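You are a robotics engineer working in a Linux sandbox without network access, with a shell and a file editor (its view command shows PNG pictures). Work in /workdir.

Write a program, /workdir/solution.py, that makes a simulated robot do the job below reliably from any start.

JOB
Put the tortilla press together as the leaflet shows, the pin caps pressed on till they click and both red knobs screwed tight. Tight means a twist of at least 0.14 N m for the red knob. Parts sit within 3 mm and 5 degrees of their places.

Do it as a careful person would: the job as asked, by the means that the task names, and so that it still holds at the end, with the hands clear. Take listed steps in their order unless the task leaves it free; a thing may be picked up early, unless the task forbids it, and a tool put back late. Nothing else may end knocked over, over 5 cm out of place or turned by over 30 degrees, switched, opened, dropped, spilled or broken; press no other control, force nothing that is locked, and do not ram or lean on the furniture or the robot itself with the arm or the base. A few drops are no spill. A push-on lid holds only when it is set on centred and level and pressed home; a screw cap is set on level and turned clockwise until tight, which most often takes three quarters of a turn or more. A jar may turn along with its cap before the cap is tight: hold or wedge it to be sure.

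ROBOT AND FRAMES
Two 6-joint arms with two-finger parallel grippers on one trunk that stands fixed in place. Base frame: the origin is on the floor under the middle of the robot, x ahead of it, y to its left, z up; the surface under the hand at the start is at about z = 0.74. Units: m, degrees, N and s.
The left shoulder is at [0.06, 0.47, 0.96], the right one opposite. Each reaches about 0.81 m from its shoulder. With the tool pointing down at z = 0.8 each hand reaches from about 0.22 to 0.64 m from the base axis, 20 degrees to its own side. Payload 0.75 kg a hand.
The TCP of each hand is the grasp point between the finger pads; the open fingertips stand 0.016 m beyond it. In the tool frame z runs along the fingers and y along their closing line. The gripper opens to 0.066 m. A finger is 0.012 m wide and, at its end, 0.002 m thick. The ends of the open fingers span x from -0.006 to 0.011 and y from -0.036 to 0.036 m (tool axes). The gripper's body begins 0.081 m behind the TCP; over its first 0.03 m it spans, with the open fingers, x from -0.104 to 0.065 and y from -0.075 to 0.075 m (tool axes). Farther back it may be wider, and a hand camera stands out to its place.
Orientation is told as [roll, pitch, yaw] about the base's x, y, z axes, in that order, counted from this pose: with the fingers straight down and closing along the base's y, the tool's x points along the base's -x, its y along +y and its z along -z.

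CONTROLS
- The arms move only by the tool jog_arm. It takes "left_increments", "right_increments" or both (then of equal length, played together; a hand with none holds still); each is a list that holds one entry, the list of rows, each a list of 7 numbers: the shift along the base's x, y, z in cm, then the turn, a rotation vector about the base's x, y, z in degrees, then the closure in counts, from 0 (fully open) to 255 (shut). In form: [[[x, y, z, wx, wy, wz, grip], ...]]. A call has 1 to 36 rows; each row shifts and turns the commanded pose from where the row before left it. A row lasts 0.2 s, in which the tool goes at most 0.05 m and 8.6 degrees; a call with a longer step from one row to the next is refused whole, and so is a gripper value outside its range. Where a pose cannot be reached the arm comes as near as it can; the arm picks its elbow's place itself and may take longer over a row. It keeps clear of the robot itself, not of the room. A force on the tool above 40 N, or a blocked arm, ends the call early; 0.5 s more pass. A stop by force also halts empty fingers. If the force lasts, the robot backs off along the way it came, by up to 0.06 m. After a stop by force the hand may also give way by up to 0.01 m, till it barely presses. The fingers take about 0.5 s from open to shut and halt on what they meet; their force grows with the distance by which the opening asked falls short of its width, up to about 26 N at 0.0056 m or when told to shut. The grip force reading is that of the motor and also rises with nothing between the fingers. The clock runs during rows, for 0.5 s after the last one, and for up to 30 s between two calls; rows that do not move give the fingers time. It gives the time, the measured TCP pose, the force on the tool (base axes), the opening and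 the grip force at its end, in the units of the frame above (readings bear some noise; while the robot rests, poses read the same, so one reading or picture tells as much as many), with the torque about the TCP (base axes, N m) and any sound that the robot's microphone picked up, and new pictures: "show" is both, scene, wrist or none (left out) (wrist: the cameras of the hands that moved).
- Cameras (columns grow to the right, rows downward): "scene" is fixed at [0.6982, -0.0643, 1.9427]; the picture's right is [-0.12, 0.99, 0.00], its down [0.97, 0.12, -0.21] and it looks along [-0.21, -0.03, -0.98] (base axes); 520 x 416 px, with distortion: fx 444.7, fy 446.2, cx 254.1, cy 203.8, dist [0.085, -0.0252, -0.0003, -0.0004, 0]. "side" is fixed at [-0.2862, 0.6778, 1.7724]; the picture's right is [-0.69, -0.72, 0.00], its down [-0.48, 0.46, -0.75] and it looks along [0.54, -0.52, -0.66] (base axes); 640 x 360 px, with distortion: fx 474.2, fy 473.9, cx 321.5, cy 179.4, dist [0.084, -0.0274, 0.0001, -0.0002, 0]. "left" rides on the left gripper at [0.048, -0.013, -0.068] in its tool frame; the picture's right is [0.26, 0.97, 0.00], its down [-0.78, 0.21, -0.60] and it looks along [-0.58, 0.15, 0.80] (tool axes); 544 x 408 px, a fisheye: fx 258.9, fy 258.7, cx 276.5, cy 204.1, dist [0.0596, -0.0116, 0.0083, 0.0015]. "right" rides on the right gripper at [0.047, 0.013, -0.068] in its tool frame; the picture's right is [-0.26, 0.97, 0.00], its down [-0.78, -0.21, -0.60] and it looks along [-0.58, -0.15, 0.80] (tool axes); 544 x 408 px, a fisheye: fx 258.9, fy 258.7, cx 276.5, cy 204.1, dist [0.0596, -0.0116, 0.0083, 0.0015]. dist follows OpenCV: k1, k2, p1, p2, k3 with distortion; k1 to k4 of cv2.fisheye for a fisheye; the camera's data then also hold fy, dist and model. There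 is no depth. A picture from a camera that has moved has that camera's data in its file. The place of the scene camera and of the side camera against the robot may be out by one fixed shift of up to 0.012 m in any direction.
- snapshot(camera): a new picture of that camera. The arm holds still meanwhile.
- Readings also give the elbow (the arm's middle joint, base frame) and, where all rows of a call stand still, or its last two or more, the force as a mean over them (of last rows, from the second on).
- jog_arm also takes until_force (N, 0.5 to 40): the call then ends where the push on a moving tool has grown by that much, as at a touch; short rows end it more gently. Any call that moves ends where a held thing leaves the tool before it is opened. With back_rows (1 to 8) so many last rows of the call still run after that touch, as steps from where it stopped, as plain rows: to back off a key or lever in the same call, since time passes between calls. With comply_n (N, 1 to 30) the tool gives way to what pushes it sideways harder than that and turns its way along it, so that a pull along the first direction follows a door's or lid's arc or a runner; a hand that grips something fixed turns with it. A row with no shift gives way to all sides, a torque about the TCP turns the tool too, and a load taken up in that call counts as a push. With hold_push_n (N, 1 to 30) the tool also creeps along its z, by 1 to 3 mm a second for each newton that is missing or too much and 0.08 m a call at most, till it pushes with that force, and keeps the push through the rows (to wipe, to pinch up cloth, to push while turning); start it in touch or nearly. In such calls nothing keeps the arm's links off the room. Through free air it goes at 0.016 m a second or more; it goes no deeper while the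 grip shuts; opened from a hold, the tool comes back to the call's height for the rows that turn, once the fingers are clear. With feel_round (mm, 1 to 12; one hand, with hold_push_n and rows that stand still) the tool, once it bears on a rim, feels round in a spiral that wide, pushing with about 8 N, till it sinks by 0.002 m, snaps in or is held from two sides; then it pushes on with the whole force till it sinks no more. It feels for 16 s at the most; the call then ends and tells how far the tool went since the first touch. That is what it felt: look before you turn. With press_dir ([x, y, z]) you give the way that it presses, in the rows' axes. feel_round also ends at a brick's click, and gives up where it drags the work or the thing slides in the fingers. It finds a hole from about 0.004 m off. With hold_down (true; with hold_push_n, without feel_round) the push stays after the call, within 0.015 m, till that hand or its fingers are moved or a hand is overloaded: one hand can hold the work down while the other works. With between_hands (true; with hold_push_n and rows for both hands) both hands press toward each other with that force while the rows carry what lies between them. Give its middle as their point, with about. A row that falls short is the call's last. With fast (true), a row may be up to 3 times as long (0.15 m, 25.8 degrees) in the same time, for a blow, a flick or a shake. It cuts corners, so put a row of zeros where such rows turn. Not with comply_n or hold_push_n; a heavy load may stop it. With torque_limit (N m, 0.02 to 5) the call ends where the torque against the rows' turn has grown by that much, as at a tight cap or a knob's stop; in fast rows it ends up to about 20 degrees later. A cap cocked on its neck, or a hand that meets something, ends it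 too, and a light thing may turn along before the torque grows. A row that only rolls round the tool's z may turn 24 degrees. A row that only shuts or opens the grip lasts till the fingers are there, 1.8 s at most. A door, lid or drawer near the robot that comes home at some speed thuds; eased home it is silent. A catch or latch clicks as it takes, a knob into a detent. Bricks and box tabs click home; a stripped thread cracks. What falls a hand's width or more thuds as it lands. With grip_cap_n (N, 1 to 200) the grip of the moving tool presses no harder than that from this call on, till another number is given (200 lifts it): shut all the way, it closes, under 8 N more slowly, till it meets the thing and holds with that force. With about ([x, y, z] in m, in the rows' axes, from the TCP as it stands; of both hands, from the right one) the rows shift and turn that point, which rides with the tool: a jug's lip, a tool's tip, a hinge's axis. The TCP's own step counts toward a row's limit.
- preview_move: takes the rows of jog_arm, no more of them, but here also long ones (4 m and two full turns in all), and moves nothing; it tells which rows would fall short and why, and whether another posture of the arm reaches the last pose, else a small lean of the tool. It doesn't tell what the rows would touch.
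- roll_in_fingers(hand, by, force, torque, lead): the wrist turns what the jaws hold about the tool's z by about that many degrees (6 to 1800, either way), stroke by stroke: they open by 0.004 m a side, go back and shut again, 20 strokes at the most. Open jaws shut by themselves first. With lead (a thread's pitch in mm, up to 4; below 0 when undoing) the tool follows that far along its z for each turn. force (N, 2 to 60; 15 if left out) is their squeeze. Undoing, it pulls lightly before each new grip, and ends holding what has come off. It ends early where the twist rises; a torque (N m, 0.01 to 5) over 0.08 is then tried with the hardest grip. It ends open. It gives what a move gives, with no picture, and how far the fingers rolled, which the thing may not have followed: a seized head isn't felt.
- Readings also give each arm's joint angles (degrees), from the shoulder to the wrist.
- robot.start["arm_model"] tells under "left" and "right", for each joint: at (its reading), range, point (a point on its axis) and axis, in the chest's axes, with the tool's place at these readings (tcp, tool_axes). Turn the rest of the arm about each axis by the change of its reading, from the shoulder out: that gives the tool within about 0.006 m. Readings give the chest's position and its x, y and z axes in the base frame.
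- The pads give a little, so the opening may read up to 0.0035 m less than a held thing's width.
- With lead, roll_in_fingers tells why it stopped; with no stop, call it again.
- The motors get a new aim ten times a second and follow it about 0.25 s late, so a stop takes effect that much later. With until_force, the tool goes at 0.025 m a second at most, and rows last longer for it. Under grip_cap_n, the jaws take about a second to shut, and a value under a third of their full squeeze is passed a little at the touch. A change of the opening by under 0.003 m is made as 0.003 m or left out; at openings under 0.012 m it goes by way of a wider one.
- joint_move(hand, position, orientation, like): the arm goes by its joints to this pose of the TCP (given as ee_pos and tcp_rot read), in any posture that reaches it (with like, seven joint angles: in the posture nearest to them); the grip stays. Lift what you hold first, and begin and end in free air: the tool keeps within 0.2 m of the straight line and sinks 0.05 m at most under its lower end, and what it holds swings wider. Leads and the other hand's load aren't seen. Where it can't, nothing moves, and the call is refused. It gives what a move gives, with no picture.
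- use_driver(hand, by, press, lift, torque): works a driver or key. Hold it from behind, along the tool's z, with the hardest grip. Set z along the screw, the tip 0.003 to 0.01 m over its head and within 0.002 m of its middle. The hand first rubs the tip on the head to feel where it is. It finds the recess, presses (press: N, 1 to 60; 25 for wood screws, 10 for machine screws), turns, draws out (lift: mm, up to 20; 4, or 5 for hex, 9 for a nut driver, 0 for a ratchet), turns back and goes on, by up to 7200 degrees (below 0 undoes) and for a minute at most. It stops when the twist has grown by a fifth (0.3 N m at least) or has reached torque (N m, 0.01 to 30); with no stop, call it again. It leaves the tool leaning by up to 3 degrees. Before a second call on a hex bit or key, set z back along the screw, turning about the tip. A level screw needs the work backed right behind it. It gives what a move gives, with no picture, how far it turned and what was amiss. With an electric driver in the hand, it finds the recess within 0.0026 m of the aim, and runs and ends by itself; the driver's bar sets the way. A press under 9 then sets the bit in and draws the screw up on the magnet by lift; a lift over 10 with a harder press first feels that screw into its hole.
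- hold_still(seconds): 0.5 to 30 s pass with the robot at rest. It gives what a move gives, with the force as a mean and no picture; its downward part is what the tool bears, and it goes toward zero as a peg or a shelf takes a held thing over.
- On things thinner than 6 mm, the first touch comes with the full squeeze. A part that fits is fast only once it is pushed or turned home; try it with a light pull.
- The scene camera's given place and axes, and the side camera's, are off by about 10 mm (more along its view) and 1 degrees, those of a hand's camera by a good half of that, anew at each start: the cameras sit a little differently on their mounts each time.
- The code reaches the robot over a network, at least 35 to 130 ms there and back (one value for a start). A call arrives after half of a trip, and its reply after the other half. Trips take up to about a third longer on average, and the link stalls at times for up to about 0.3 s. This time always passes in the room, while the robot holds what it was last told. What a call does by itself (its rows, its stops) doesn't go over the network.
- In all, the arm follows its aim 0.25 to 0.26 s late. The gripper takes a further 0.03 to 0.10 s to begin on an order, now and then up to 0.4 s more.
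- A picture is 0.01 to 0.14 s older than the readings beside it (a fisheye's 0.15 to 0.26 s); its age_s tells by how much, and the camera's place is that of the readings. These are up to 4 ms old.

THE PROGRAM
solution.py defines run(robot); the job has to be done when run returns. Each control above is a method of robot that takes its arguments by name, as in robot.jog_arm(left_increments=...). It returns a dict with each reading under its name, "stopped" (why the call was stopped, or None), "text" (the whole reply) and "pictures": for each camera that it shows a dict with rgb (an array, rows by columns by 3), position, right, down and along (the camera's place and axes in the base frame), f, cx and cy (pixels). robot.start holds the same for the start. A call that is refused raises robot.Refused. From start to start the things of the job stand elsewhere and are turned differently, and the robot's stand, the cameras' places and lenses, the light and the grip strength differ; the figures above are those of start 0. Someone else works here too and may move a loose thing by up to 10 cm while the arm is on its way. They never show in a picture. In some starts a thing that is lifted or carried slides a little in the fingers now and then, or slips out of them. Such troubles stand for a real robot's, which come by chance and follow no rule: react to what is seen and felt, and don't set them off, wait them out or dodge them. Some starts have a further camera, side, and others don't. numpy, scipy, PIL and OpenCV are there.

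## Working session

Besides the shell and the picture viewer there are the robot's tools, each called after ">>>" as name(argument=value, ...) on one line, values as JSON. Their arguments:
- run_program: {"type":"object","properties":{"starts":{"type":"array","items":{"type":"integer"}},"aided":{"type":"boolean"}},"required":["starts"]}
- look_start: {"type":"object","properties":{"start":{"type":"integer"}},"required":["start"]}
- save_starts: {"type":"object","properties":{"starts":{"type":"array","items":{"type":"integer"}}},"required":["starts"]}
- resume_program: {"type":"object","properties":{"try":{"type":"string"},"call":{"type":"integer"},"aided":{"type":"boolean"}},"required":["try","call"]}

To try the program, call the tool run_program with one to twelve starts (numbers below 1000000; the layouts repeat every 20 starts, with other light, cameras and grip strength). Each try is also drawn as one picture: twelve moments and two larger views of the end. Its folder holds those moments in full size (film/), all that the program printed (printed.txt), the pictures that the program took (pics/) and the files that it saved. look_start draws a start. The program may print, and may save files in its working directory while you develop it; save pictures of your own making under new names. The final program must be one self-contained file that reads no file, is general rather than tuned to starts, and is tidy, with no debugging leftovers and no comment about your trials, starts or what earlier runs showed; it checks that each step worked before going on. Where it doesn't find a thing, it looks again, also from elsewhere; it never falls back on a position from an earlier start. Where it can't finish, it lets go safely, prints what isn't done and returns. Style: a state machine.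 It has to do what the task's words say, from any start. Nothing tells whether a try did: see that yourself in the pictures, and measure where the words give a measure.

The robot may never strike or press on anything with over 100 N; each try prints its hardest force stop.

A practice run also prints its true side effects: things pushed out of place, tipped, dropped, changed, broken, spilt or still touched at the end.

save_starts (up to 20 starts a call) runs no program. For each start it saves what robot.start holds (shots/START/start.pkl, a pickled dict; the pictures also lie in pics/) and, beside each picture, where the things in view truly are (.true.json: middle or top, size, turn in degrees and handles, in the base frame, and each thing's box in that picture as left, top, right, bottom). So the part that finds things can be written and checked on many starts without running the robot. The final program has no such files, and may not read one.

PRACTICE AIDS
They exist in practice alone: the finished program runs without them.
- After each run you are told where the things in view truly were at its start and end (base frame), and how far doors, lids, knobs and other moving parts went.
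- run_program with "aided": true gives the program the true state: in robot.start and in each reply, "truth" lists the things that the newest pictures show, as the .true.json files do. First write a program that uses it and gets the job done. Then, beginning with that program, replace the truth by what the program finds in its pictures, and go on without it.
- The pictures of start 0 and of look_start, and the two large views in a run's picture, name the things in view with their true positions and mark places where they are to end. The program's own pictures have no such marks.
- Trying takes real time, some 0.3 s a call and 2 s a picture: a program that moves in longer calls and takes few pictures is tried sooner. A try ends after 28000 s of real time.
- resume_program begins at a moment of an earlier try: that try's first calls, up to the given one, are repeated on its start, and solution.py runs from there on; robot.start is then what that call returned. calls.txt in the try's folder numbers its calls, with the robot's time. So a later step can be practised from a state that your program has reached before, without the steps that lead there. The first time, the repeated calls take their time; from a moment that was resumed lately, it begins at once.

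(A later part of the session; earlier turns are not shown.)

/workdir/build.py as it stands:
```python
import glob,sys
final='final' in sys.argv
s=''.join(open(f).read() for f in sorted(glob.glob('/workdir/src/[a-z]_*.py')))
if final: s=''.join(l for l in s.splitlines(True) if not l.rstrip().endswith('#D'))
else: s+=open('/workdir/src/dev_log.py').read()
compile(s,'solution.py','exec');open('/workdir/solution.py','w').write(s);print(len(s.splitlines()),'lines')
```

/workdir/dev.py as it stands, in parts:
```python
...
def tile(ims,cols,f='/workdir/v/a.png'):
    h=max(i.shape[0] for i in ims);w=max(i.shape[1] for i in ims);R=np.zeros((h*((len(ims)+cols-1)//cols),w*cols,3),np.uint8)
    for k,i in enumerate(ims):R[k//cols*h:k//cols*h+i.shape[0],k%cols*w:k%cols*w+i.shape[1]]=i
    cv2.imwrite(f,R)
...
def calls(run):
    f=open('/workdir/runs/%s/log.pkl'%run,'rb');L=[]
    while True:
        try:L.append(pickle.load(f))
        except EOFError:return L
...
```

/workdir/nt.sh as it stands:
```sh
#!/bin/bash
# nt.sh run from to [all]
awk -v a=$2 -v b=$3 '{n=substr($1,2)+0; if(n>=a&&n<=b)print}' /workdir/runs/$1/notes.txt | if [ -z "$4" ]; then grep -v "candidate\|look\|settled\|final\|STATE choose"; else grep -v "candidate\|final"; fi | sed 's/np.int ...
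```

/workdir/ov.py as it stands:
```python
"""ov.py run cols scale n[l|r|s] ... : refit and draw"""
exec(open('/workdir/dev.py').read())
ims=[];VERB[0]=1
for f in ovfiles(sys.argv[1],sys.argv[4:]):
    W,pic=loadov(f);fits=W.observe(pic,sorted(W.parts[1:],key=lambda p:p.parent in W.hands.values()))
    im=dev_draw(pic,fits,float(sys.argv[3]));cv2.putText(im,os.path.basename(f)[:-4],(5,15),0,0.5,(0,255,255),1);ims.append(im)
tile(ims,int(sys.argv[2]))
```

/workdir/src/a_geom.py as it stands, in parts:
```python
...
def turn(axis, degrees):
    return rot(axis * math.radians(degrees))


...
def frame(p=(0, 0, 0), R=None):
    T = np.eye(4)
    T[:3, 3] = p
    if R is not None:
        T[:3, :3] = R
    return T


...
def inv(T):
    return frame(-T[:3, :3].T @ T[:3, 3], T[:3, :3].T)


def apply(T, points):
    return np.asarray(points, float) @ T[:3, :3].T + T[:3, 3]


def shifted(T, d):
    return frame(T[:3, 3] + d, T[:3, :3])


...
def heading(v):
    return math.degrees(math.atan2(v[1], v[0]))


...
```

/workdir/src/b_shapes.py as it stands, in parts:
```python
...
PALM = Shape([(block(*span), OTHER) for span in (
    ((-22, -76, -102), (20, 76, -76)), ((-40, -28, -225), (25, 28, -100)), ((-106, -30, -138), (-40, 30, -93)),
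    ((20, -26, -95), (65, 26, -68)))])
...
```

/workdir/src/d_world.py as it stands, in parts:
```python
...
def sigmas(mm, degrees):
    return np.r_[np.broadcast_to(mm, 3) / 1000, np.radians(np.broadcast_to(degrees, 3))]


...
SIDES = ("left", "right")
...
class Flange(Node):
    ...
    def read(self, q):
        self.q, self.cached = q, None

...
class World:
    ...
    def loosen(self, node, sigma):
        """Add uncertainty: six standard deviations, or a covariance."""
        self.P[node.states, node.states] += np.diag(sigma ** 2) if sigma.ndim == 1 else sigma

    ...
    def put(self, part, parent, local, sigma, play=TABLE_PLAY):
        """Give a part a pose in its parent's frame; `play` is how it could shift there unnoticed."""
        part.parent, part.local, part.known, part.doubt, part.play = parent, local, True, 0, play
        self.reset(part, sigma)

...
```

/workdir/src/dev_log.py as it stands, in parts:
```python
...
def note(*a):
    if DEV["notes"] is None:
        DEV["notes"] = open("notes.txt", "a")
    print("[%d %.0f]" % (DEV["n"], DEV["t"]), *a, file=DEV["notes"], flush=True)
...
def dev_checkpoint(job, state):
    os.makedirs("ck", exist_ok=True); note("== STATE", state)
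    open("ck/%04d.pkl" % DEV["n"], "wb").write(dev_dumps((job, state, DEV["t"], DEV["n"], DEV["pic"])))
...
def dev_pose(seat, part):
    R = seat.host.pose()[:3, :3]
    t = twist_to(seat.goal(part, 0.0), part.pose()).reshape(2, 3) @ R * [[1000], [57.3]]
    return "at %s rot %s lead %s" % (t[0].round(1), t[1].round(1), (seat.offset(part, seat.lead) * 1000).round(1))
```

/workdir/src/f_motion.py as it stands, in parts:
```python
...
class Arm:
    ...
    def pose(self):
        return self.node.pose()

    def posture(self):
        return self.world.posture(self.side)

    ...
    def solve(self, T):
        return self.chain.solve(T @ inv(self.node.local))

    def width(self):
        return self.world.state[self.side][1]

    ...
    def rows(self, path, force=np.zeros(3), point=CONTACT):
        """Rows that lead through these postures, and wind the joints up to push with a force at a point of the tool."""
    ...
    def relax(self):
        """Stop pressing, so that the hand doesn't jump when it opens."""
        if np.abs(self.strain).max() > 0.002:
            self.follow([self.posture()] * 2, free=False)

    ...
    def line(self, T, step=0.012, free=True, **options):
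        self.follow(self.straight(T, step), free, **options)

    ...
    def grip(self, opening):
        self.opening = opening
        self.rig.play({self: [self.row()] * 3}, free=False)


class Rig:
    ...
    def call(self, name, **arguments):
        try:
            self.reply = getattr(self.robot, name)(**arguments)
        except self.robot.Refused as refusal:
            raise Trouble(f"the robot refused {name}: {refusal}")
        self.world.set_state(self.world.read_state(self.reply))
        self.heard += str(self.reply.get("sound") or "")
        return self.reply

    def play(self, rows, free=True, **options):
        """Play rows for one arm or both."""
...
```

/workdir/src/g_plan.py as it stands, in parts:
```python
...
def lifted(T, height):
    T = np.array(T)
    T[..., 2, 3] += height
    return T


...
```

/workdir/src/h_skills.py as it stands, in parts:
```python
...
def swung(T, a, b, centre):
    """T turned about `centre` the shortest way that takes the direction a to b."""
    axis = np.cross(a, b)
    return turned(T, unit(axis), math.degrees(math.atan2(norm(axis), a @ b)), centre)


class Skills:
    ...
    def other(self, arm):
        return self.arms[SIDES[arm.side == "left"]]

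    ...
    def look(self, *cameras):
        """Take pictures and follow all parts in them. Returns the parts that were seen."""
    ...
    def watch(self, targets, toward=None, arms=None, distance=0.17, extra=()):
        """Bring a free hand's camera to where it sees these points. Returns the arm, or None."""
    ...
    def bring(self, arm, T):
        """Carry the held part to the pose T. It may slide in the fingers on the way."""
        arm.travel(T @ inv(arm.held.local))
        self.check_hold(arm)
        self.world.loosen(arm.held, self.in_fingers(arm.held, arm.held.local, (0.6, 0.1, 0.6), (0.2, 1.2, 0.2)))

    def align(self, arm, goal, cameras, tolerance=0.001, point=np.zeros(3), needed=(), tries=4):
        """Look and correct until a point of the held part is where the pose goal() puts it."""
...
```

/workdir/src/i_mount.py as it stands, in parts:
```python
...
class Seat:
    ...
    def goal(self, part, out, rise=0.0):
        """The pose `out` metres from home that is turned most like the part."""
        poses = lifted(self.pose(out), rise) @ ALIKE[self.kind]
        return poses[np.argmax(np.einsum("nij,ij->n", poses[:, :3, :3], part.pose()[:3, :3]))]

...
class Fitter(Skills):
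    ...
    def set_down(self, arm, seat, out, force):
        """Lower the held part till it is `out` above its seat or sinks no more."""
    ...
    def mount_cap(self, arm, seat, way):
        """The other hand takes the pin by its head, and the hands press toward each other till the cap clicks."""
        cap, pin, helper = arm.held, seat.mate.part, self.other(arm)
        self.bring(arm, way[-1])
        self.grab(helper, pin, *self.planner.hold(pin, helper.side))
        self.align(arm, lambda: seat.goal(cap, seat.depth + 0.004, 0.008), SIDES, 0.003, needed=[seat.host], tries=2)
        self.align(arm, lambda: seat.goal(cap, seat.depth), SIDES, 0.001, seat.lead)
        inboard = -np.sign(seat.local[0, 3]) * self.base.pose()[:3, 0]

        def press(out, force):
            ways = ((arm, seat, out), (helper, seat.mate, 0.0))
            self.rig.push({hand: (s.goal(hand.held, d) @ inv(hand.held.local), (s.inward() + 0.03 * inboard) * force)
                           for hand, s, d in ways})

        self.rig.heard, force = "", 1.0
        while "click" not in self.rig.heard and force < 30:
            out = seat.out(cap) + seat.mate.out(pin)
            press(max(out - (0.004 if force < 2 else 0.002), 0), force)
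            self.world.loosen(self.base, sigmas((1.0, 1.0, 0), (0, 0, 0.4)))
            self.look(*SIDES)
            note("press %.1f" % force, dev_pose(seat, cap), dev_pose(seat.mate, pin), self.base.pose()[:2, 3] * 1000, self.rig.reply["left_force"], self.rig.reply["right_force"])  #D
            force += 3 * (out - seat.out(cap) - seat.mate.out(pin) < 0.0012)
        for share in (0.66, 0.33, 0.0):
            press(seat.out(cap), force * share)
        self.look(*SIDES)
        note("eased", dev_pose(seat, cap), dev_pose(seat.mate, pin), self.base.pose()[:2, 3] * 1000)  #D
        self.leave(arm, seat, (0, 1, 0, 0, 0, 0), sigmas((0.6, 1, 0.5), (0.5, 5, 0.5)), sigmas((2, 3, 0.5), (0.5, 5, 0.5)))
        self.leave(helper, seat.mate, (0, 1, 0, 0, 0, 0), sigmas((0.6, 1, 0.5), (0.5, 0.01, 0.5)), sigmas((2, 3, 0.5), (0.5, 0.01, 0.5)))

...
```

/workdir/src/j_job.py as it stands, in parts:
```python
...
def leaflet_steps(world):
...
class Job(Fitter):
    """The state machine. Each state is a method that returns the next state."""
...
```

```bash
cd /workdir && cat > t19.py <<'EOF'
exec(open('/workdir/dev.py').read())
L=calls('019_start16')
print([ (k,v) for n,kk,e,x,i in L if i==404 for k,v in e.items() if not k.startswith(('left','right','chest','text'))])
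L=calls('020_start16')
for n,k,e,x,i in L:
    if i in(514,516):print(e['text'])
    if i>=503:print(i,n,e.get('time'),e.get('right_ee_pos'),e.get('right_joint angles'),e.get('right_opening'),np.degrees(x['right'][0]).round(1), np.sum(k['right_increments'][0],0).round(1) if 'right_increments' in k else '')
EOF
python3 t19.py; python3 ov.py 020_start16 3 1.1 504r 504l 507r 513r 517r 517l >/dev/null
```

```text
[('stopped', None), ('time', 606.2), ('heard', 'snap')]
503 jog_arm 752.8 [0.2286, 0.0221, 0.8868] [69.3, 37.1, 0.0, 67.9, 4.7, 74.6, 128.1] 0.0322 [ 69.5  37.9  67.7   4.5  74.6 128.1] [ -0.   -0.1  -0.2  -0.3   0.1  -0.  510. ]
504 jog_arm 753.5 [0.2286, 0.0221, 0.8868] [69.4, 37.1, 0.0, 67.9, 4.7, 74.5, 128.1] 0.0322 [ 69.5  37.9  67.7   4.5  74.6 128.1] [  0.   0.   0.   0.   0.   0. 255.]
505 jog_arm 754.4 [0.2291, 0.0214, 0.8877] [69.3, 37.1, 0.0, 67.7, 4.6, 74.9, 128.1] 0.0322 [ 69.3  35.8  66.6   4.7  75.2 128.1] [  0.3   0.5   2.4   2.4  -0.8  -0.2 255. ]
506 roll_in_fingers 766.2 [0.228, 0.0208, 0.8899] [69.4, 37.0, 0.0, 67.4, 4.8, 75.6, 123.1] 0.0505 [ 69.3  35.8  66.6   4.7  75.2 128.1] 
507 jog_arm 766.9 [0.228, 0.0209, 0.89] [69.4, 37.0, 0.0, 67.4, 4.8, 75.7, 123.1] 0.0505 [ 69.3  35.8  66.6   4.7  75.2 128.1] [ 0.  0.  0.  0.  0.  0. 60.]
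508 roll_in_fingers 780.9 [0.2282, 0.0238, 0.8928] [69.4, 37.1, 0.0, 66.7, 4.9, 75.7, 152.2] 0.05 [ 69.3  35.8  66.6   4.7  75.2 128.1] 
509 jog_arm 781.7 [0.2282, 0.0237, 0.8927] [69.4, 37.1, 0.0, 66.7, 4.9, 75.7, 152.2] 0.05 [ 69.3  35.8  66.6   4.7  75.2 128.1] [ 0.  0.  0.  0.  0.  0. 62.]
510 roll_in_fingers 798.9 [0.2279, 0.0239, 0.8948] [69.4, 37.1, 0.0, 66.4, 5.0, 76.3, 152.3] 0.0494 [ 69.3  35.8  66.6   4.7  75.2 128.1] 
511 jog_arm 799.6 [0.2279, 0.024, 0.8948] [69.4, 37.1, 0.0, 66.4, 5.0, 76.3, 152.3] 0.0494 [ 69.3  35.8  66.6   4.7  75.2 128.1] [ 0.  0.  0.  0.  0.  0. 64.]
512 roll_in_fingers 832.9 [0.2277, 0.0232, 0.8924] [69.3, 37.0, 0.0, 66.9, 5.2, 75.7, 151.2] 0.066 [ 69.3  35.8  66.6   4.7  75.2 128.1] 
513 jog_arm 833.6 [0.2276, 0.0232, 0.8923] [69.3, 37.0, 0.0, 66.9, 5.2, 75.7, 151.2] 0.066 [ 69.3  35.8  66.6   4.7  75.2 128.1] [0. 0. 0. 0. 0. 0. 0.]
time: 901.4
left_ee_pos: [0.0973, 0.0237, 0.9791]
left_tcp_rot: [25.8, -40.0, -37.4]
left_force: [0.2, 0.6, 0.2]
left_mean force: [0.07, -0.13, -0.03]
left_wrist_torque: [0.01, 0.02, 0.0]
left_opening: 0.0658
left_gripper_force: 0.1
left_joint angles: [103.6, 23.3, 0.0, 85.2, -44.9, 86.4, 84.8]
left_elbow: [0.0189, 0.302, 1.212]
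right_ee_pos: [0.2253, 0.0213, 0.8899]
right_tcp_rot: [-4.5, 1.4, -89.5]
right_force: [-0.6, -3.7, 0.7]
right_mean force: [-0.9, -3.55, -0.69]
right_wrist_torque: [0.06, -0.07, -0.01]
right_opening: 0.0655
right_gripper_force: 0.1
right_joint angles: [69.6, 37.1, 0.0, 67.3, 4.9, 76.0, 157.8]
right_elbow: [0.1399, -0.256, 1.1628]
chest position: [0.0, 0.0001, 0.96]
chest axes: [[1.0, 0.0, 0.0], [0.0, 1.0, 0.0], [0.0, 0.0, 1.0]]
fingers rolled: 481.0
strokes: 6
514 roll_in_fingers 901.4 [0.2253, 0.0213, 0.8899] [69.6, 37.1, 0.0, 67.3, 4.9, 76.0, 157.8] 0.0655 [ 69.3  35.8  66.6   4.7  75.2 128.1] 
515 jog_arm 902.1 [0.2253, 0.0213, 0.8899] [69.6, 37.1, 0.0, 67.3, 4.9, 76.0, 157.8] 0.0655 [ 69.3  35.8  66.6   4.7  75.2 128.1] [0. 0. 0. 0. 0. 0. 2.]
time: 976.0
left_ee_pos: [0.0973, 0.0237, 0.9791]
left_tcp_rot: [25.8, -40.0, -37.4]
left_force: [0.1, 0.4, -0.3]
left_mean force: [0.01, -0.16, 0.03]
left_wrist_torque: [-0.03, 0.03, 0.0]
left_opening: 0.0658
left_gripper_force: 0.1
left_joint angles: [103.6, 23.3, 0.0, 85.2, -44.9, 86.4, 84.8]
left_elbow: [0.0189, 0.302, 1.212]
right_ee_pos: [0.2286, 0.0267, 0.8905]
right_tcp_rot: [-4.3, 3.0, -77.3]
right_force: [0.4, 3.1, 0.6]
right_mean force: [1.05, 2.52, 1.24]
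right_wrist_torque: [-0.09, 0.1, -0.02]
right_opening: 0.066
right_gripper_force: 0.1
right_joint angles: [69.3, 38.0, 0.0, 65.5, 5.4, 76.3, 145.2]
right_elbow: [0.1421, -0.253, 1.1599]
chest position: [0.0, 0.0001, 0.96]
chest axes: [[1.0, 0.0, 0.0], [0.0, 1.0, 0.0], [0.0, 0.0, 1.0]]
fingers rolled: 422.0
strokes: 4
516 roll_in_fingers 976.0 [0.2286, 0.0267, 0.8905] [69.3, 38.0, 0.0, 65.5, 5.4, 76.3, 145.2] 0.066 [ 69.3  35.8  66.6   4.7  75.2 128.1] 
517 jog_arm 976.8 [0.2286, 0.0266, 0.8905] [69.3, 38.0, 0.0, 65.5, 5.4, 76.3, 145.2] 0.066 [ 69.3  35.8  66.6   4.7  75.2 128.1] [0. 0. 0. 0. 0. 0. 0.]
518 jog_arm 979.2 [0.2308, 0.0293, 0.9624] [69.1, 35.5, 0.0, 56.2, 5.2, 86.9, 145.7] 0.066 [ 69.3  34.1  56.4   5.2  86.6 145.7] [ 0.1  0.3  8.4  2.6 -1.   0.5  0. ]
519 joint_move 980.7 [0.2335, 0.0291, 0.9636] [68.9, 35.5, 0.0, 56.0, 5.2, 86.9, 145.7] 0.066 [ 69.3  34.1  56.4   5.2  86.6 145.7] 
520 joint_move 983.1 [0.2789, -0.3987, 0.987] [19.3, -29.0, 0.0, 131.9, -1.6, 68.2, 10.0] 0.066 [ 69.3  34.1  56.4   5.2  86.6 145.7] 
521 jog_arm 987.1 [0.2785, -0.3989, 0.9865] [19.3, -29.0, 0.0, 132.0, -1.6, 68.1, 10.0] 0.066 [ 19.  -29.7 131.9  -1.7  67.9   9.5] 
522 snapshot None None None None [ 19.  -29.7 131.9  -1.7  67.9   9.5] 
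```

View /workdir/v/a.png

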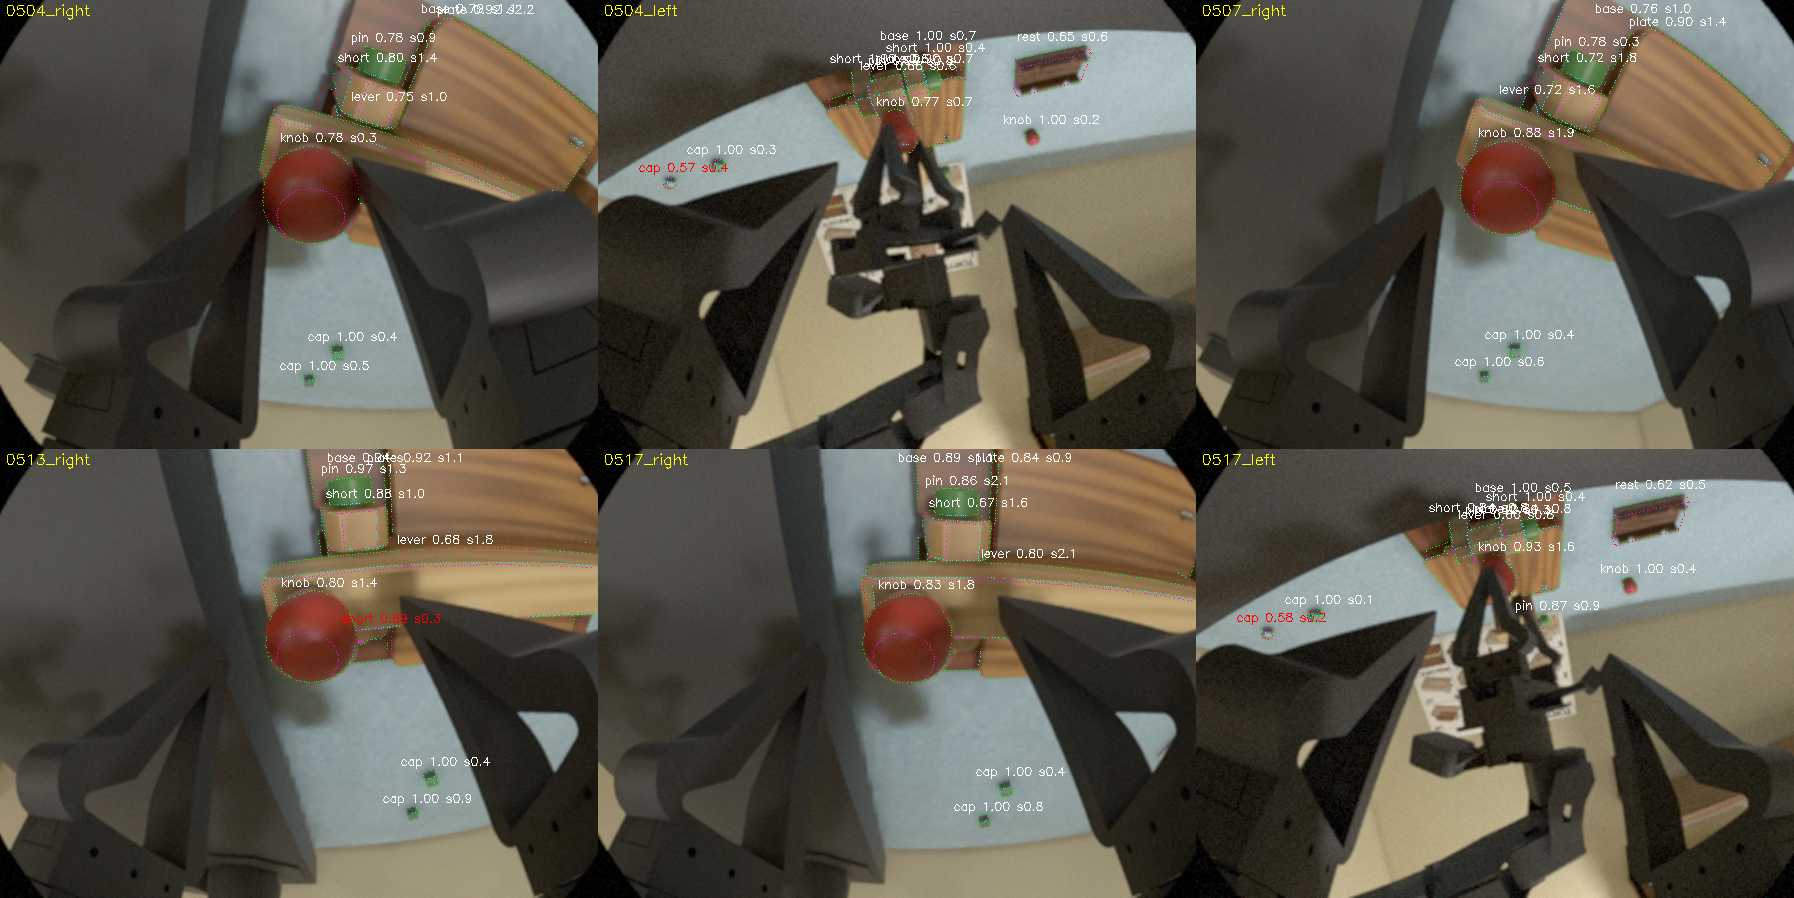

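```bash
cd /workdir
cat > resume.py <<'EOF'
import types
old = job.seats
job.seats = leaflet_steps(job.world)
for s in job.seats:
    s.part = next((o.part for o in old if o.name == s.name and np.allclose(o.local, s.local)), None)
job.seats = [s for s in job.seats if s.kind != "cap"][:-1]
def mount_knob(self, arm, seat, way):
    knob = arm.held
    self.bring(arm, way[-1])
    T = seat.goal(knob, 0.0) @ inv(knob.local)
    room = [(PALM, T @ frame(R=turn(Z, a))) for a in range(0, 360, 45)]
    p = seat.pose()[:3, 3]
    cameras = SIDES if self.watch([p + Z * 0.004, p + Z * 0.02], Y * (1 if arm.side == "right" else -1) + Z * 0.15, [self.other(arm)], 0.19, extra=room) else [arm.side]
    self.align(arm, lambda: seat.goal(knob, 0.024), cameras, 0.002, tries=2)
    self.align(arm, lambda: seat.goal(knob, 0.015), cameras, 0.001)
    for out in (0.008, 0.004):
        self.set_down(arm, seat, out, 1.0)
    self.look(*cameras)
    note("knob", dev_pose(seat, knob))
    self.world.put(knob, seat.host, shifted(seat.local, Z * seat.out(knob)), sigmas((0.3, 0.3, 2), (0.3, 0.3, 0.01)), sigmas((0.3, 0.3, 3), (0.3, 0.3, 0.01)))
    arm.held = None
    q = arm.posture()
    def turn_to(a, force):
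        b = arm.meant[5] + arm.flange.local[5]
        n = math.ceil(abs(math.degrees(b) - a) / 7.5)
        path = np.tile(q, (n, 1)); path[:, 5] = np.linspace(b, math.radians(a), n + 1)[1:]
        self.rig.play({arm: arm.rows(path, -Z * force)}, False)
        r = self.rig.reply
        note("turn", a, "lag %.2f" % math.degrees(arm.aim[5] - arm.flange.q[5]), "tz", r[arm.side + "_wrist_torque"][2], "F", r[arm.side + "_force"], "z %.1f" % (arm.pose()[2, 3] * 1000), "w %.1f" % (arm.width() * 1000), (apply(inv(seat.pose()), arm.pose()[:3, 3]) * 1000).round(1))
        return math.degrees(arm.aim[5] - arm.flange.q[5])
    a0 = math.degrees(q[5]); tight = False
    for stroke in range(14):
        for a in np.arange(a0 + 40, 161, 40):
            if turn_to(a, 2.0) > 1.2:
                tight = True; break
        q = arm.posture()
        arm.relax(); arm.grip(0.046)
        self.world.loosen(knob, sigmas((0.1, 0.1, 1), 0.01))
        self.look(*cameras); note("knob", stroke, dev_pose(seat, knob))
        if tight: break
        q = arm.solve(frame(seat.pose()[:3, 3] + Z * (seat.out(knob) + 0.032), arm.pose()[:3, :3] if 0 else swung(arm.pose(), arm.pose()[:3, 2], -Z, np.zeros(3))[:3, :3]))
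        a0 = -80
        turn_to(a0, 0.0)
        arm.grip(0.0)
    dev_checkpoint(self, "choose")
    arm.line(lifted(arm.pose(), 0.06))
job.mount_knob = None
del job.mount_knob
Job.mount_knob = mount_knob
EOF
sed -i 's/reply.get("sound")/reply.get("heard")/' src/f_motion.py; sed -i 's/"click" not in self.rig.heard/"snap" not in self.rig.heard/' src/i_mount.py; python3 build.py
```

```text
2316 lines
```

>>> resume_program(try="018_start16", call=458)

```text
start 16: the program ran to its end; ended at 954 s after 135 calls; force stops 0; side effects: none; picture: runs/021_start16/film.png
truly, at the start (base frame, m): press base middle [0.524, -0.065, 0.756], turned -95.0 degrees; short upright middle [0.522, -0.246, 0.781], turned 10.0 degrees; tall upright middle [0.383, -0.048, 0.795], turned -31.0 degrees; short upright middle [0.328, -0.25, 0.781], turned 25.0 degrees; tall upright middle [0.39, 0.053, 0.795], turned -69.0 degrees; pressing plate middle [0.612, -0.45, 0.763], turned -170.0 degrees; press lever middle [0.589, 0.17, 0.759], turned 180.0 degrees; hinge pin middle [0.346, 0.279, 0.761], turned -79.0 degrees; hinge pin middle [0.357, 0.224, 0.761], turned -79.0 degrees; red knob middle [0.316, -0.405, 0.758], turned 133.0 degrees; red knob middle [0.58, 0.285, 0.758], turned 133.0 degrees; pin cap middle [0.378, -0.313, 0.751], turned -66.0 degrees; pin cap middle [0.37, -0.439, 0.751], turned -67.0 degrees; pin rest middle [0.354, 0.252, 0.751], turned -79.0 degrees; leaflet middle [0.774, -0.076, 0.873], turned -91.0 degrees
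truly, at the end (base frame, m): press base middle [0.369, 0.023, 0.756], turned -179.0 degrees; short upright middle [0.26, -0.005, 0.781], turned -179.0 degrees; tall upright middle [0.479, 0.051, 0.795], turned 1.0 degrees; short upright middle [0.258, 0.047, 0.781], turned 1.0 degrees; tall upright middle [0.48, -0.002, 0.795], turned 1.0 degrees; pressing plate middle [0.349, 0.022, 0.795], turned -179.0 degrees; press lever middle [0.354, 0.02, 0.837], turned -179.0 degrees; hinge pin middle [0.479, 0.032, 0.832], turned -179.0 degrees; hinge pin middle [0.259, 0.024, 0.804], turned -178.0 degrees; red knob middle [0.235, 0.018, 0.864], turned 66.0 degrees; red knob middle [0.58, 0.285, 0.758], turned 133.0 degrees; pin cap middle [0.378, -0.313, 0.751], turned -66.0 degrees; pin cap middle [0.37, -0.439, 0.751], turned -67.0 degrees; pin rest middle [0.354, 0.253, 0.751], turned -79.0 degrees
```

```bash
cd /workdir && W=130 ./nt.sh 021_start16 474 999 | grep -v "shifted\|align" | sed 's/F \[[^]]*\]//; s/lead.*//'
```

```text
[484 738] down at [-0.3 -1.1 9.7] rot [-0.3 0.1 -0. ] 
[485 738] down at [0.4 -0.1 7. ] rot [-0.1 0.1 0.1] 
[486 739] down at [0.3 -0.2 7. ] rot [-0.2 0. 0. ] 
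[487 740] down at [0.3 -0.3 6.9] rot [-0.2 0.1 -0. ] 
[488 741] knob at [0.4 -0.7 6.9] rot [-0.3 0.3 -0.1] 
[491 744] knob 0 at [0.1 0.4 6.5] rot [-0.2 0.2 0. ] 
[492 750] turn -80 lag -0.35 tz -0.04  z 886.3 w 46.1 [-0.8 2. 41.5]
[494 754] turn -40 lag 0.40 tz 0.06  z 886.1 w 32.3 [-0.1 1.6 41.3]
[495 755] turn 0 lag 0.51 tz 0.0  z 886.1 w 32.3 [0.1 2.9 41.3]
[496 757] turn 40 lag 0.50 tz 0.12  z 885.2 w 32.3 [0.6 1.9 40.5]
[497 759] turn 80 lag 0.40 tz 0.01  z 885.6 w 32.3 [0.6 2.6 40.8]
[498 761] turn 120 lag 0.62 tz 0.02  z 884.9 w 32.3 [0.4 1.8 40.2]
[499 762] turn 160 lag 0.74 tz 0.06  z 885.1 w 32.3 [-0.2 2.1 40.4]
[502 765] knob 1 at [0. 0.2 5. ] rot [-0.3 0.4 0. ] 
[503 772] turn -80 lag -0.67 tz 0.01  z 880.8 w 46.3 [0.7 -2.6 36.1]
[505 776] turn -40 lag 0.19 tz 0.01  z 880.8 w 32.2 [-0.3 0.5 36. ]
[506 777] turn 0 lag 0.09 tz -0.02  z 880.5 w 32.2 [-0.7 1.2 35.7]
[507 779] turn 40 lag 0.42 tz 0.03  z 880.4 w 32.2 [-0.7 2.1 35.5]
[508 781] turn 80 lag 0.42 tz 0.05  z 880.1 w 32.2 [-0.3 1.4 35.3]
[509 783] turn 120 lag 0.33 tz 0.02  z 880.0 w 32.2 [0.1 1.7 35.2]
[510 784] turn 160 lag 0.35 tz 0.02  z 879.9 w 32.2 [1.1 0.9 35.1]
[512 786] knob 2 at [0.3 -0.2 4.1] rot [-0.3 0.4 0. ] 
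[513 794] turn -80 lag -0.18 tz 0.01  z 883.4 w 46.2 [1.4 -0.4 38.6]
[515 797] turn -40 lag 0.38 tz 0.06  z 883.0 w 32.2 [1.3 -0.2 38.2]
[516 799] turn 0 lag 0.28 tz 0.01  z 883.2 w 32.2 [1.6 1.9 38.4]
[517 800] turn 40 lag 0.80 tz 0.02  z 882.9 w 32.2 [1.3 1.1 38. ]
[518 802] turn 80 lag 0.79 tz 0.08  z 883.0 w 32.2 [1.1 2.1 38.1]
[519 804] turn 120 lag 0.58 tz 0.07  z 882.6 w 32.2 [1.1 1.6 37.7]
[520 806] turn 160 lag 0.70 tz 0.07  z 882.8 w 32.2 [1. 1. 37.9]
[523 809] knob 3 at [0.4 -0.4 3.6] rot [-0.4 0.4 0. ] 
[524 816] turn -80 lag -0.44 tz 0.01  z 879.6 w 46.2 [-3.3 -1.4 34.7]
[526 819] turn -40 lag 0.18 tz 0.04  z 879.5 w 32.2 [-1. 0.2 34.6]
[527 821] turn 0 lag 0.29 tz 0.05  z 878.9 w 32.2 [0.8 0.7 34. ]
[528 822] turn 40 lag 0.30 tz 0.02  z 878.8 w 32.2 [2.8 -0. 33.9]
[529 824] turn 80 lag 0.70 tz 0.06  z 878.7 w 32.2 [2.6 -0.9 33.9]
[530 826] turn 120 lag 0.87 tz 0.04  z 878.6 w 32.2 [2. -1.2 33.8]
[531 828] turn 160 lag 0.80 tz 0.02  z 878.5 w 32.2 [-0.5 -0. 33.6]
[534 831] knob 4 at [-0.1 -0.2 3.7] rot [-0.3 0.4 0. ] 
[535 838] turn -80 lag -0.57 tz -0.02  z 882.6 w 46.2 [-1.5 2. 37.6]
[537 841] turn -40 lag 0.66 tz 0.06  z 882.6 w 32.3 [-0.9 1.3 37.6]
[538 843] turn 0 lag 0.50 tz 0.03  z 882.5 w 32.3 [-1. 3.3 37.4]
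[539 844] turn 40 lag 0.46 tz 0.08  z 882.3 w 32.3 [-0.7 2.3 37.3]
[540 846] turn 80 lag 0.68 tz 0.04  z 882.4 w 32.3 [-0.8 2.9 37.3]
[541 848] turn 120 lag 0.46 tz 0.04  z 882.0 w 32.3 [-0.7 2.5 36.9]
[542 850] turn 160 lag 0.76 tz 0.03  z 882.3 w 32.3 [-0.7 2.6 37.3]
[545 853] knob 5 at [-0.1 -0.2 2.6] rot [-0.3 0.5 -0. ] 
[546 860] turn -80 lag -0.18 tz 0.0  z 875.8 w 46.3 [1.8 0.1 30.7]
[548 863] turn -40 lag 0.54 tz 0.02  z 875.6 w 32.2 [0.6 2. 30.5]
[549 865] turn 0 lag 0.73 tz 0.08  z 875.4 w 32.2 [0.9 1.9 30.3]
[550 867] turn 40 lag 0.34 tz 0.05  z 875.4 w 32.2 [0.5 2.6 30.4]
[551 869] turn 80 lag 0.83 tz 0.07  z 875.1 w 32.2 [0.1 2.8 30. ]
[552 870] turn 120 lag 1.06 tz 0.05  z 875.3 w 32.2 [0.7 3.3 30.2]
[553 872] turn 160 lag 0.57 tz 0.05  z 875.2 w 32.2 [1.6 2.4 30.1]
[556 875] knob 6 at [0.5 -0.4 1.6] rot [-0.2 0.5 -0. ] 
[557 882] turn -80 lag -0.41 tz -0.02  z 885.5 w 46.2 [-1.6 -2. 40.4]
[559 885] turn -40 lag 0.56 tz 0.08  z 885.2 w 32.0 [-0.5 -1.8 40.1]
[560 887] turn 0 lag 0.45 tz 0.04  z 885.1 w 32.0 [0.9 -0.9 40.1]
[561 889] turn 40 lag 0.65 tz 0.07  z 884.5 w 32.0 [2.2 -1.4 39.4]
[562 891] turn 80 lag 0.57 tz 0.09  z 884.9 w 32.0 [2.7 -1.3 39.8]
[563 892] turn 120 lag 0.76 tz 0.07  z 884.2 w 32.0 [2.3 -2.7 39.1]
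[564 894] turn 160 lag 0.86 tz 0.03  z 884.6 w 32.0 [1.4 -1.5 39.5]
[567 897] knob 7 at [0.7 -0.4 0.7] rot [-0.3 0.5 -0. ] 
[568 904] turn -80 lag -0.36 tz -0.01  z 878.0 w 46.0 [-1.9 -1.2 32.9]
[570 907] turn -40 lag 0.70 tz 0.08  z 877.8 w 32.3 [-0.9 -0.2 32.7]
[571 909] turn 0 lag 0.44 tz 0.03  z 877.6 w 32.3 [0.8 0.8 32.5]
[572 911] turn 40 lag 0.45 tz 0.05  z 877.4 w 32.3 [2.4 0.4 32.2]
[573 912] turn 80 lag 0.64 tz 0.09  z 877.5 w 32.3 [2.6 1.2 32.4]
[574 914] turn 120 lag 0.56 tz 0.05  z 877.1 w 32.3 [2. 0.3 31.9]
[575 916] turn 160 lag 0.63 tz 0.05  z 877.1 w 32.3 [0.5 1.4 31.9]
[578 919] knob 8 at [0.4 -0.4 1. ] rot [-0.2 0.5 -0. ] 
[579 926] turn -80 lag -0.22 tz -0.03  z 879.3 w 46.3 [-1.2 0.8 34. ]
[581 929] turn -40 lag 0.76 tz 0.07  z 879.5 w 32.2 [-0.3 0.4 34.2]
[582 931] turn 0 lag 0.54 tz 0.03  z 880.1 w 32.2 [-0.2 1.2 34.8]
[583 933] turn 40 lag 0.67 tz 0.06  z 879.4 w 32.2 [0.5 -0.2 34.2]
[584 935] turn 80 lag 0.65 tz 0.05  z 879.3 w 32.2 [0.5 -0.9 34.1]
[585 936] turn 120 lag 0.74 tz 0.06  z 878.8 w 32.2 [0.5 -0.3 33.6]
[586 938] turn 160 lag 2.06 tz 0.26  z 878.9 w 32.2 [-0.4 -1. 33.7]
[589 941] knob 9 at [0.1 -0.4 -0.5] rot [-0.2 0.6 -0. ] 
```

```bash
cd /workdir && ls runs/021_start16/ck && printf "018_start16 364\n018_start16 458\n021_start16 589\n" > resume.txt && cat > resume.py <<'EOF'
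self = job; arm = self.arms["right"]; seat = job.seats[-1]
q = arm.posture()
def turn_to(a, free=False):
    b = arm.meant[5] + arm.flange.local[5]
    n = math.ceil(abs(math.degrees(b) - a) / 7.5)
    path = np.tile(q, (n, 1)); path[:, 5] = np.linspace(b, math.radians(a), n + 1)[1:]
    self.rig.play({arm: arm.rows(path)}, free)
    r = self.rig.reply
    note("turn", a, "lag %.2f" % math.degrees(arm.aim[5] - arm.flange.q[5]), "tz", r[arm.side + "_wrist_torque"][2], "w %.1f" % (arm.width() * 1000), r.get("heard"), (apply(inv(seat.pose()), arm.pose()[:3, 3]) * 1000).round(1))
turn_to(20, True)
q = arm.posture()
arm.grip(0.0)
for a in list(range(22, 50, 2)) + list(range(50, 100, 5)) + list(range(100, 161, 15)):
    turn_to(a)
    if a % 20 == 0:
        self.look("right"); note("base", heading(self.base.pose()[:3, 0]))
arm.relax(); arm.grip(0.046)
arm.line(lifted(arm.pose(), 0.06))
state = "end"
EOF
```

```text
0458.pkl
0461.pkl
0589.pkl
0590.pkl
```

>>> resume_program(try="021_start16", call=589)

```text
start 16: the program ran to its end; ended at 968 s after 28 calls; force stops 0; side effects: press knob0 is still touched; picture: runs/022_start16/film.png
truly, at the start (base frame, m): press base middle [0.524, -0.065, 0.756], turned -95.0 degrees; short upright middle [0.522, -0.246, 0.781], turned 10.0 degrees; tall upright middle [0.383, -0.048, 0.795], turned -31.0 degrees; short upright middle [0.328, -0.25, 0.781], turned 25.0 degrees; tall upright middle [0.39, 0.053, 0.795], turned -69.0 degrees; pressing plate middle [0.612, -0.45, 0.763], turned -170.0 degrees; press lever middle [0.589, 0.17, 0.759], turned 180.0 degrees; hinge pin middle [0.346, 0.279, 0.761], turned -79.0 degrees; hinge pin middle [0.357, 0.224, 0.761], turned -79.0 degrees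; red knob middle [0.316, -0.405, 0.758], turned 133.0 degrees; red knob middle [0.58, 0.285, 0.758], turned 133.0 degrees; pin cap middle [0.378, -0.313, 0.751], turned -66.0 degrees; pin cap middle [0.37, -0.439, 0.751], turned -67.0 degrees; pin rest middle [0.354, 0.252, 0.751], turned -79.0 degrees; leaflet middle [0.774, -0.076, 0.873], turned -91.0 degrees
truly, at the end (base frame, m): press base middle [0.37, 0.023, 0.756], turned -179.0 degrees; short upright middle [0.26, -0.005, 0.781], turned -179.0 degrees; tall upright middle [0.481, 0.051, 0.795], turned 1.0 degrees; short upright middle [0.259, 0.047, 0.781], turned 1.0 degrees; tall upright middle [0.482, -0.001, 0.795], turned 1.0 degrees; pressing plate middle [0.35, 0.022, 0.795], turned -179.0 degrees; press lever middle [0.358, 0.022, 0.837], turned -179.0 degrees; hinge pin middle [0.483, 0.034, 0.832], turned -179.0 degrees; hinge pin middle [0.26, 0.024, 0.804], turned -179.0 degrees; red knob middle [0.239, 0.019, 0.864], turned 61.0 degrees; red knob middle [0.58, 0.285, 0.758], turned 133.0 degrees; pin cap middle [0.378, -0.313, 0.751], turned -66.0 degrees; pin cap middle [0.37, -0.439, 0.751], turned -67.0 degrees; pin rest middle [0.354, 0.253, 0.751], turned -79.0 degrees
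Traceback (most recent call last):
  File "solution.py", line 2308, in dev_run
    env = dict(globals(), job=job, state=state, robot_time=robot.start["time"]); exec(open("/workdir/resume.py").read(), env); state = env["state"]
                                                                                 ~~~~^^^^^^^^^^^^^^^^^^^^^^^^^^^^^^^^^^^^^^^^
  File "<string>", line 14, in <module>
  File "<string>", line 7, in turn_to
  File "solution.py", line 1407, in play
    raise Trouble(stopped)
<run_path>.Trouble: stopped in row 1 (right hand): the held thing left the tool; the commanded pose is now the measured one
```

```bash
cd /workdir && W=130 ./nt.sh 022_start16 474 999 | grep -v "shifted\|align"
```

```text
[589 941] resumed 941.1 941.1
[589 941] drift [([0.014, 0.008, -0.019, 0.002, -0.003, 0.001]), ([0.021, -0.011, 0.021, 0.007, 0.01 , 0.009])]
[590 946] turn 20 lag -0.22 tz -0.04 w 46.1 None [-2.3 -1.4 32.6]
[592 948] turn 22 lag 1.63 tz 0.25 w 32.3 None [-2. -1.4 32.6]
[593 948] turn 24 lag 2.00 tz 0.3 w 32.3 None [-2. -1.3 32.7]
[594 949] turn 26 lag 1.81 tz 0.25 w 32.3 None [-1.9 -1.7 32.8]
[595 950] turn 28 lag 2.14 tz 0.31 w 32.3 None [-1.8 -1.8 32.7]
[596 950] turn 30 lag 2.60 tz 0.36 w 32.3 None [-1.5 -2.5 32.6]
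[597 951] turn 32 lag 3.09 tz 0.39 w 32.3 None [-1.3 -2.5 32.7]
[598 952] turn 34 lag 2.40 tz 0.33 w 32.3 None [-0.9 -2.2 32.7]
[599 953] turn 36 lag 2.47 tz 0.34 w 32.3 None [-0.1 -1.5 32.8]
[600 954] turn 38 lag 2.61 tz 0.39 w 32.3 None [0.3 -1.8 33. ]
[601 954] turn 40 lag 2.61 tz 0.36 w 32.2 None [0.6 -1.9 33.1]
[602 955] base -179.0659934791055
[603 956] turn 42 lag 2.43 tz 0.35 w 32.2 None [-0.2 -2.4 32. ]
[604 957] turn 44 lag 3.26 tz 0.45 w 32.2 None [0.2 -2.1 32.1]
[605 958] turn 46 lag 2.93 tz 0.43 w 32.2 None [0.7 -2.1 32.3]
[606 958] turn 48 lag 2.93 tz 0.46 w 32.2 None [1.2 -2. 32.6]
[607 959] turn 50 lag 3.36 tz 0.48 w 32.2 None [1.5 -2.1 32.5]
[608 960] turn 55 lag 2.52 tz 0.32 w 31.8 None [2.4 -2.2 32.5]
[609 961] turn 60 lag 3.53 tz 0.48 w 31.4 None [3.5 -2.2 32.5]
[610 961] base -179.06517036528612
[611 963] turn 65 lag 1.58 tz 0.2 w 30.6 None [5.9 0.6 31.7]
[612 963] turn 70 lag 0.94 tz 0.12 w 29.5 None [6.7 0.5 31.8]
[613 964] turn 75 lag 1.25 tz 0.15 w 28.6 None [7.6 0.3 32. ]
[614 965] turn 80 lag 1.16 tz 0.13 w 27.1 None [8.9 -0.1 32.1]
[615 966] base -179.06255470987068
[616 966] turn 85 lag 0.65 tz 0.04 w 24.8 None [11.1 0.9 31.7]
[617 968] STOPPED stopped in row 1 (right hand): the held thing left the tool; the commanded pose is now the measured one
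[617 968] TEXT ['stopped in row 1 (right hand): the held thing left the tool; the commanded pose is now the measured one']
[617 968] Traceback (most recent call last):
```

```bash
cd /workdir
W=260 ./nt.sh 019_start16 403 409 all | grep -v press; python3 ov.py 019_start16 2 1.5 405 407 >/dev/null
```

```text
[403 605] look left !base:0.49/98/3.0 plate:0.92/109/3.1 tall:1.00/22/1.9 short:0.59/32/1.3 cap:1.00/12/0.4 pin:0.97/48/0.7
[403 605] shifted plate right 0.65 1.4 -> 0.95 1.0 [-2.239 -0.119 0.342 -0.035 0.166 -0.098]
[403 605] look right base:0.68/23/1.1 plate:0.95/43/1.0 short:0.83/83/2.9 cap:0.96/54/1.4
[404 606] TEXT ['heard: snap']
[405 607] shifted short left 0.52 0.9 -> 0.80 2.4 [-5.772 -1.411 -1.706 0.162 0.357 -0.705]
[405 607] look left !base:0.51/101/4.0 plate:0.93/116/3.7 tall:0.95/21/1.3 short:0.80/39/2.4 short:0.90/10/1.7 knob:0.90/10/0.9 cap:1.00/10/0.5 pin:0.91/40/2.3
[405 607] look right base:0.69/24/0.9 plate:0.98/65/1.9 short:0.87/93/1.9 cap:0.92/50/0.6
[407 609] shifted base left 0.24 2.0 -> 0.86 2.6 [-6.011 4.535 10.346 -0.18 1.227 -0.741]
[407 609] look left base:0.86/102/2.6 !plate:0.38/100/2.2 !tall:0.04/26/0.5 short:0.67/26/1.1 pin:0.85/32/2.4
[407 609] look right !base:0.18/33/1.2 !plate:0.09/48/2.0 !short:0.32/15/0.6 !short:0.02/54/0.3 cap:0.90/37/0.4
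[409 612] look left !base:0.49/85/1.7 plate:0.76/86/4.4 !tall:0.27/21/0.5 short:0.75/46/2.0 pin:0.93/34/2.4
[409 612] shifted plate right 0.42 1.5 -> 0.94 1.4 [3.646 -1.243 -0.809 0.04 0.077 0.198]
[409 612] shifted short right 0.38 1.0 -> 0.87 1.5 [2.233 -0.431 -0.949 -0.055 -0.241 -0.324]
[409 612] look right base:0.66/38/4.2 plate:0.94/68/1.4 short:0.87/89/1.5 cap:0.97/52/1.1
```

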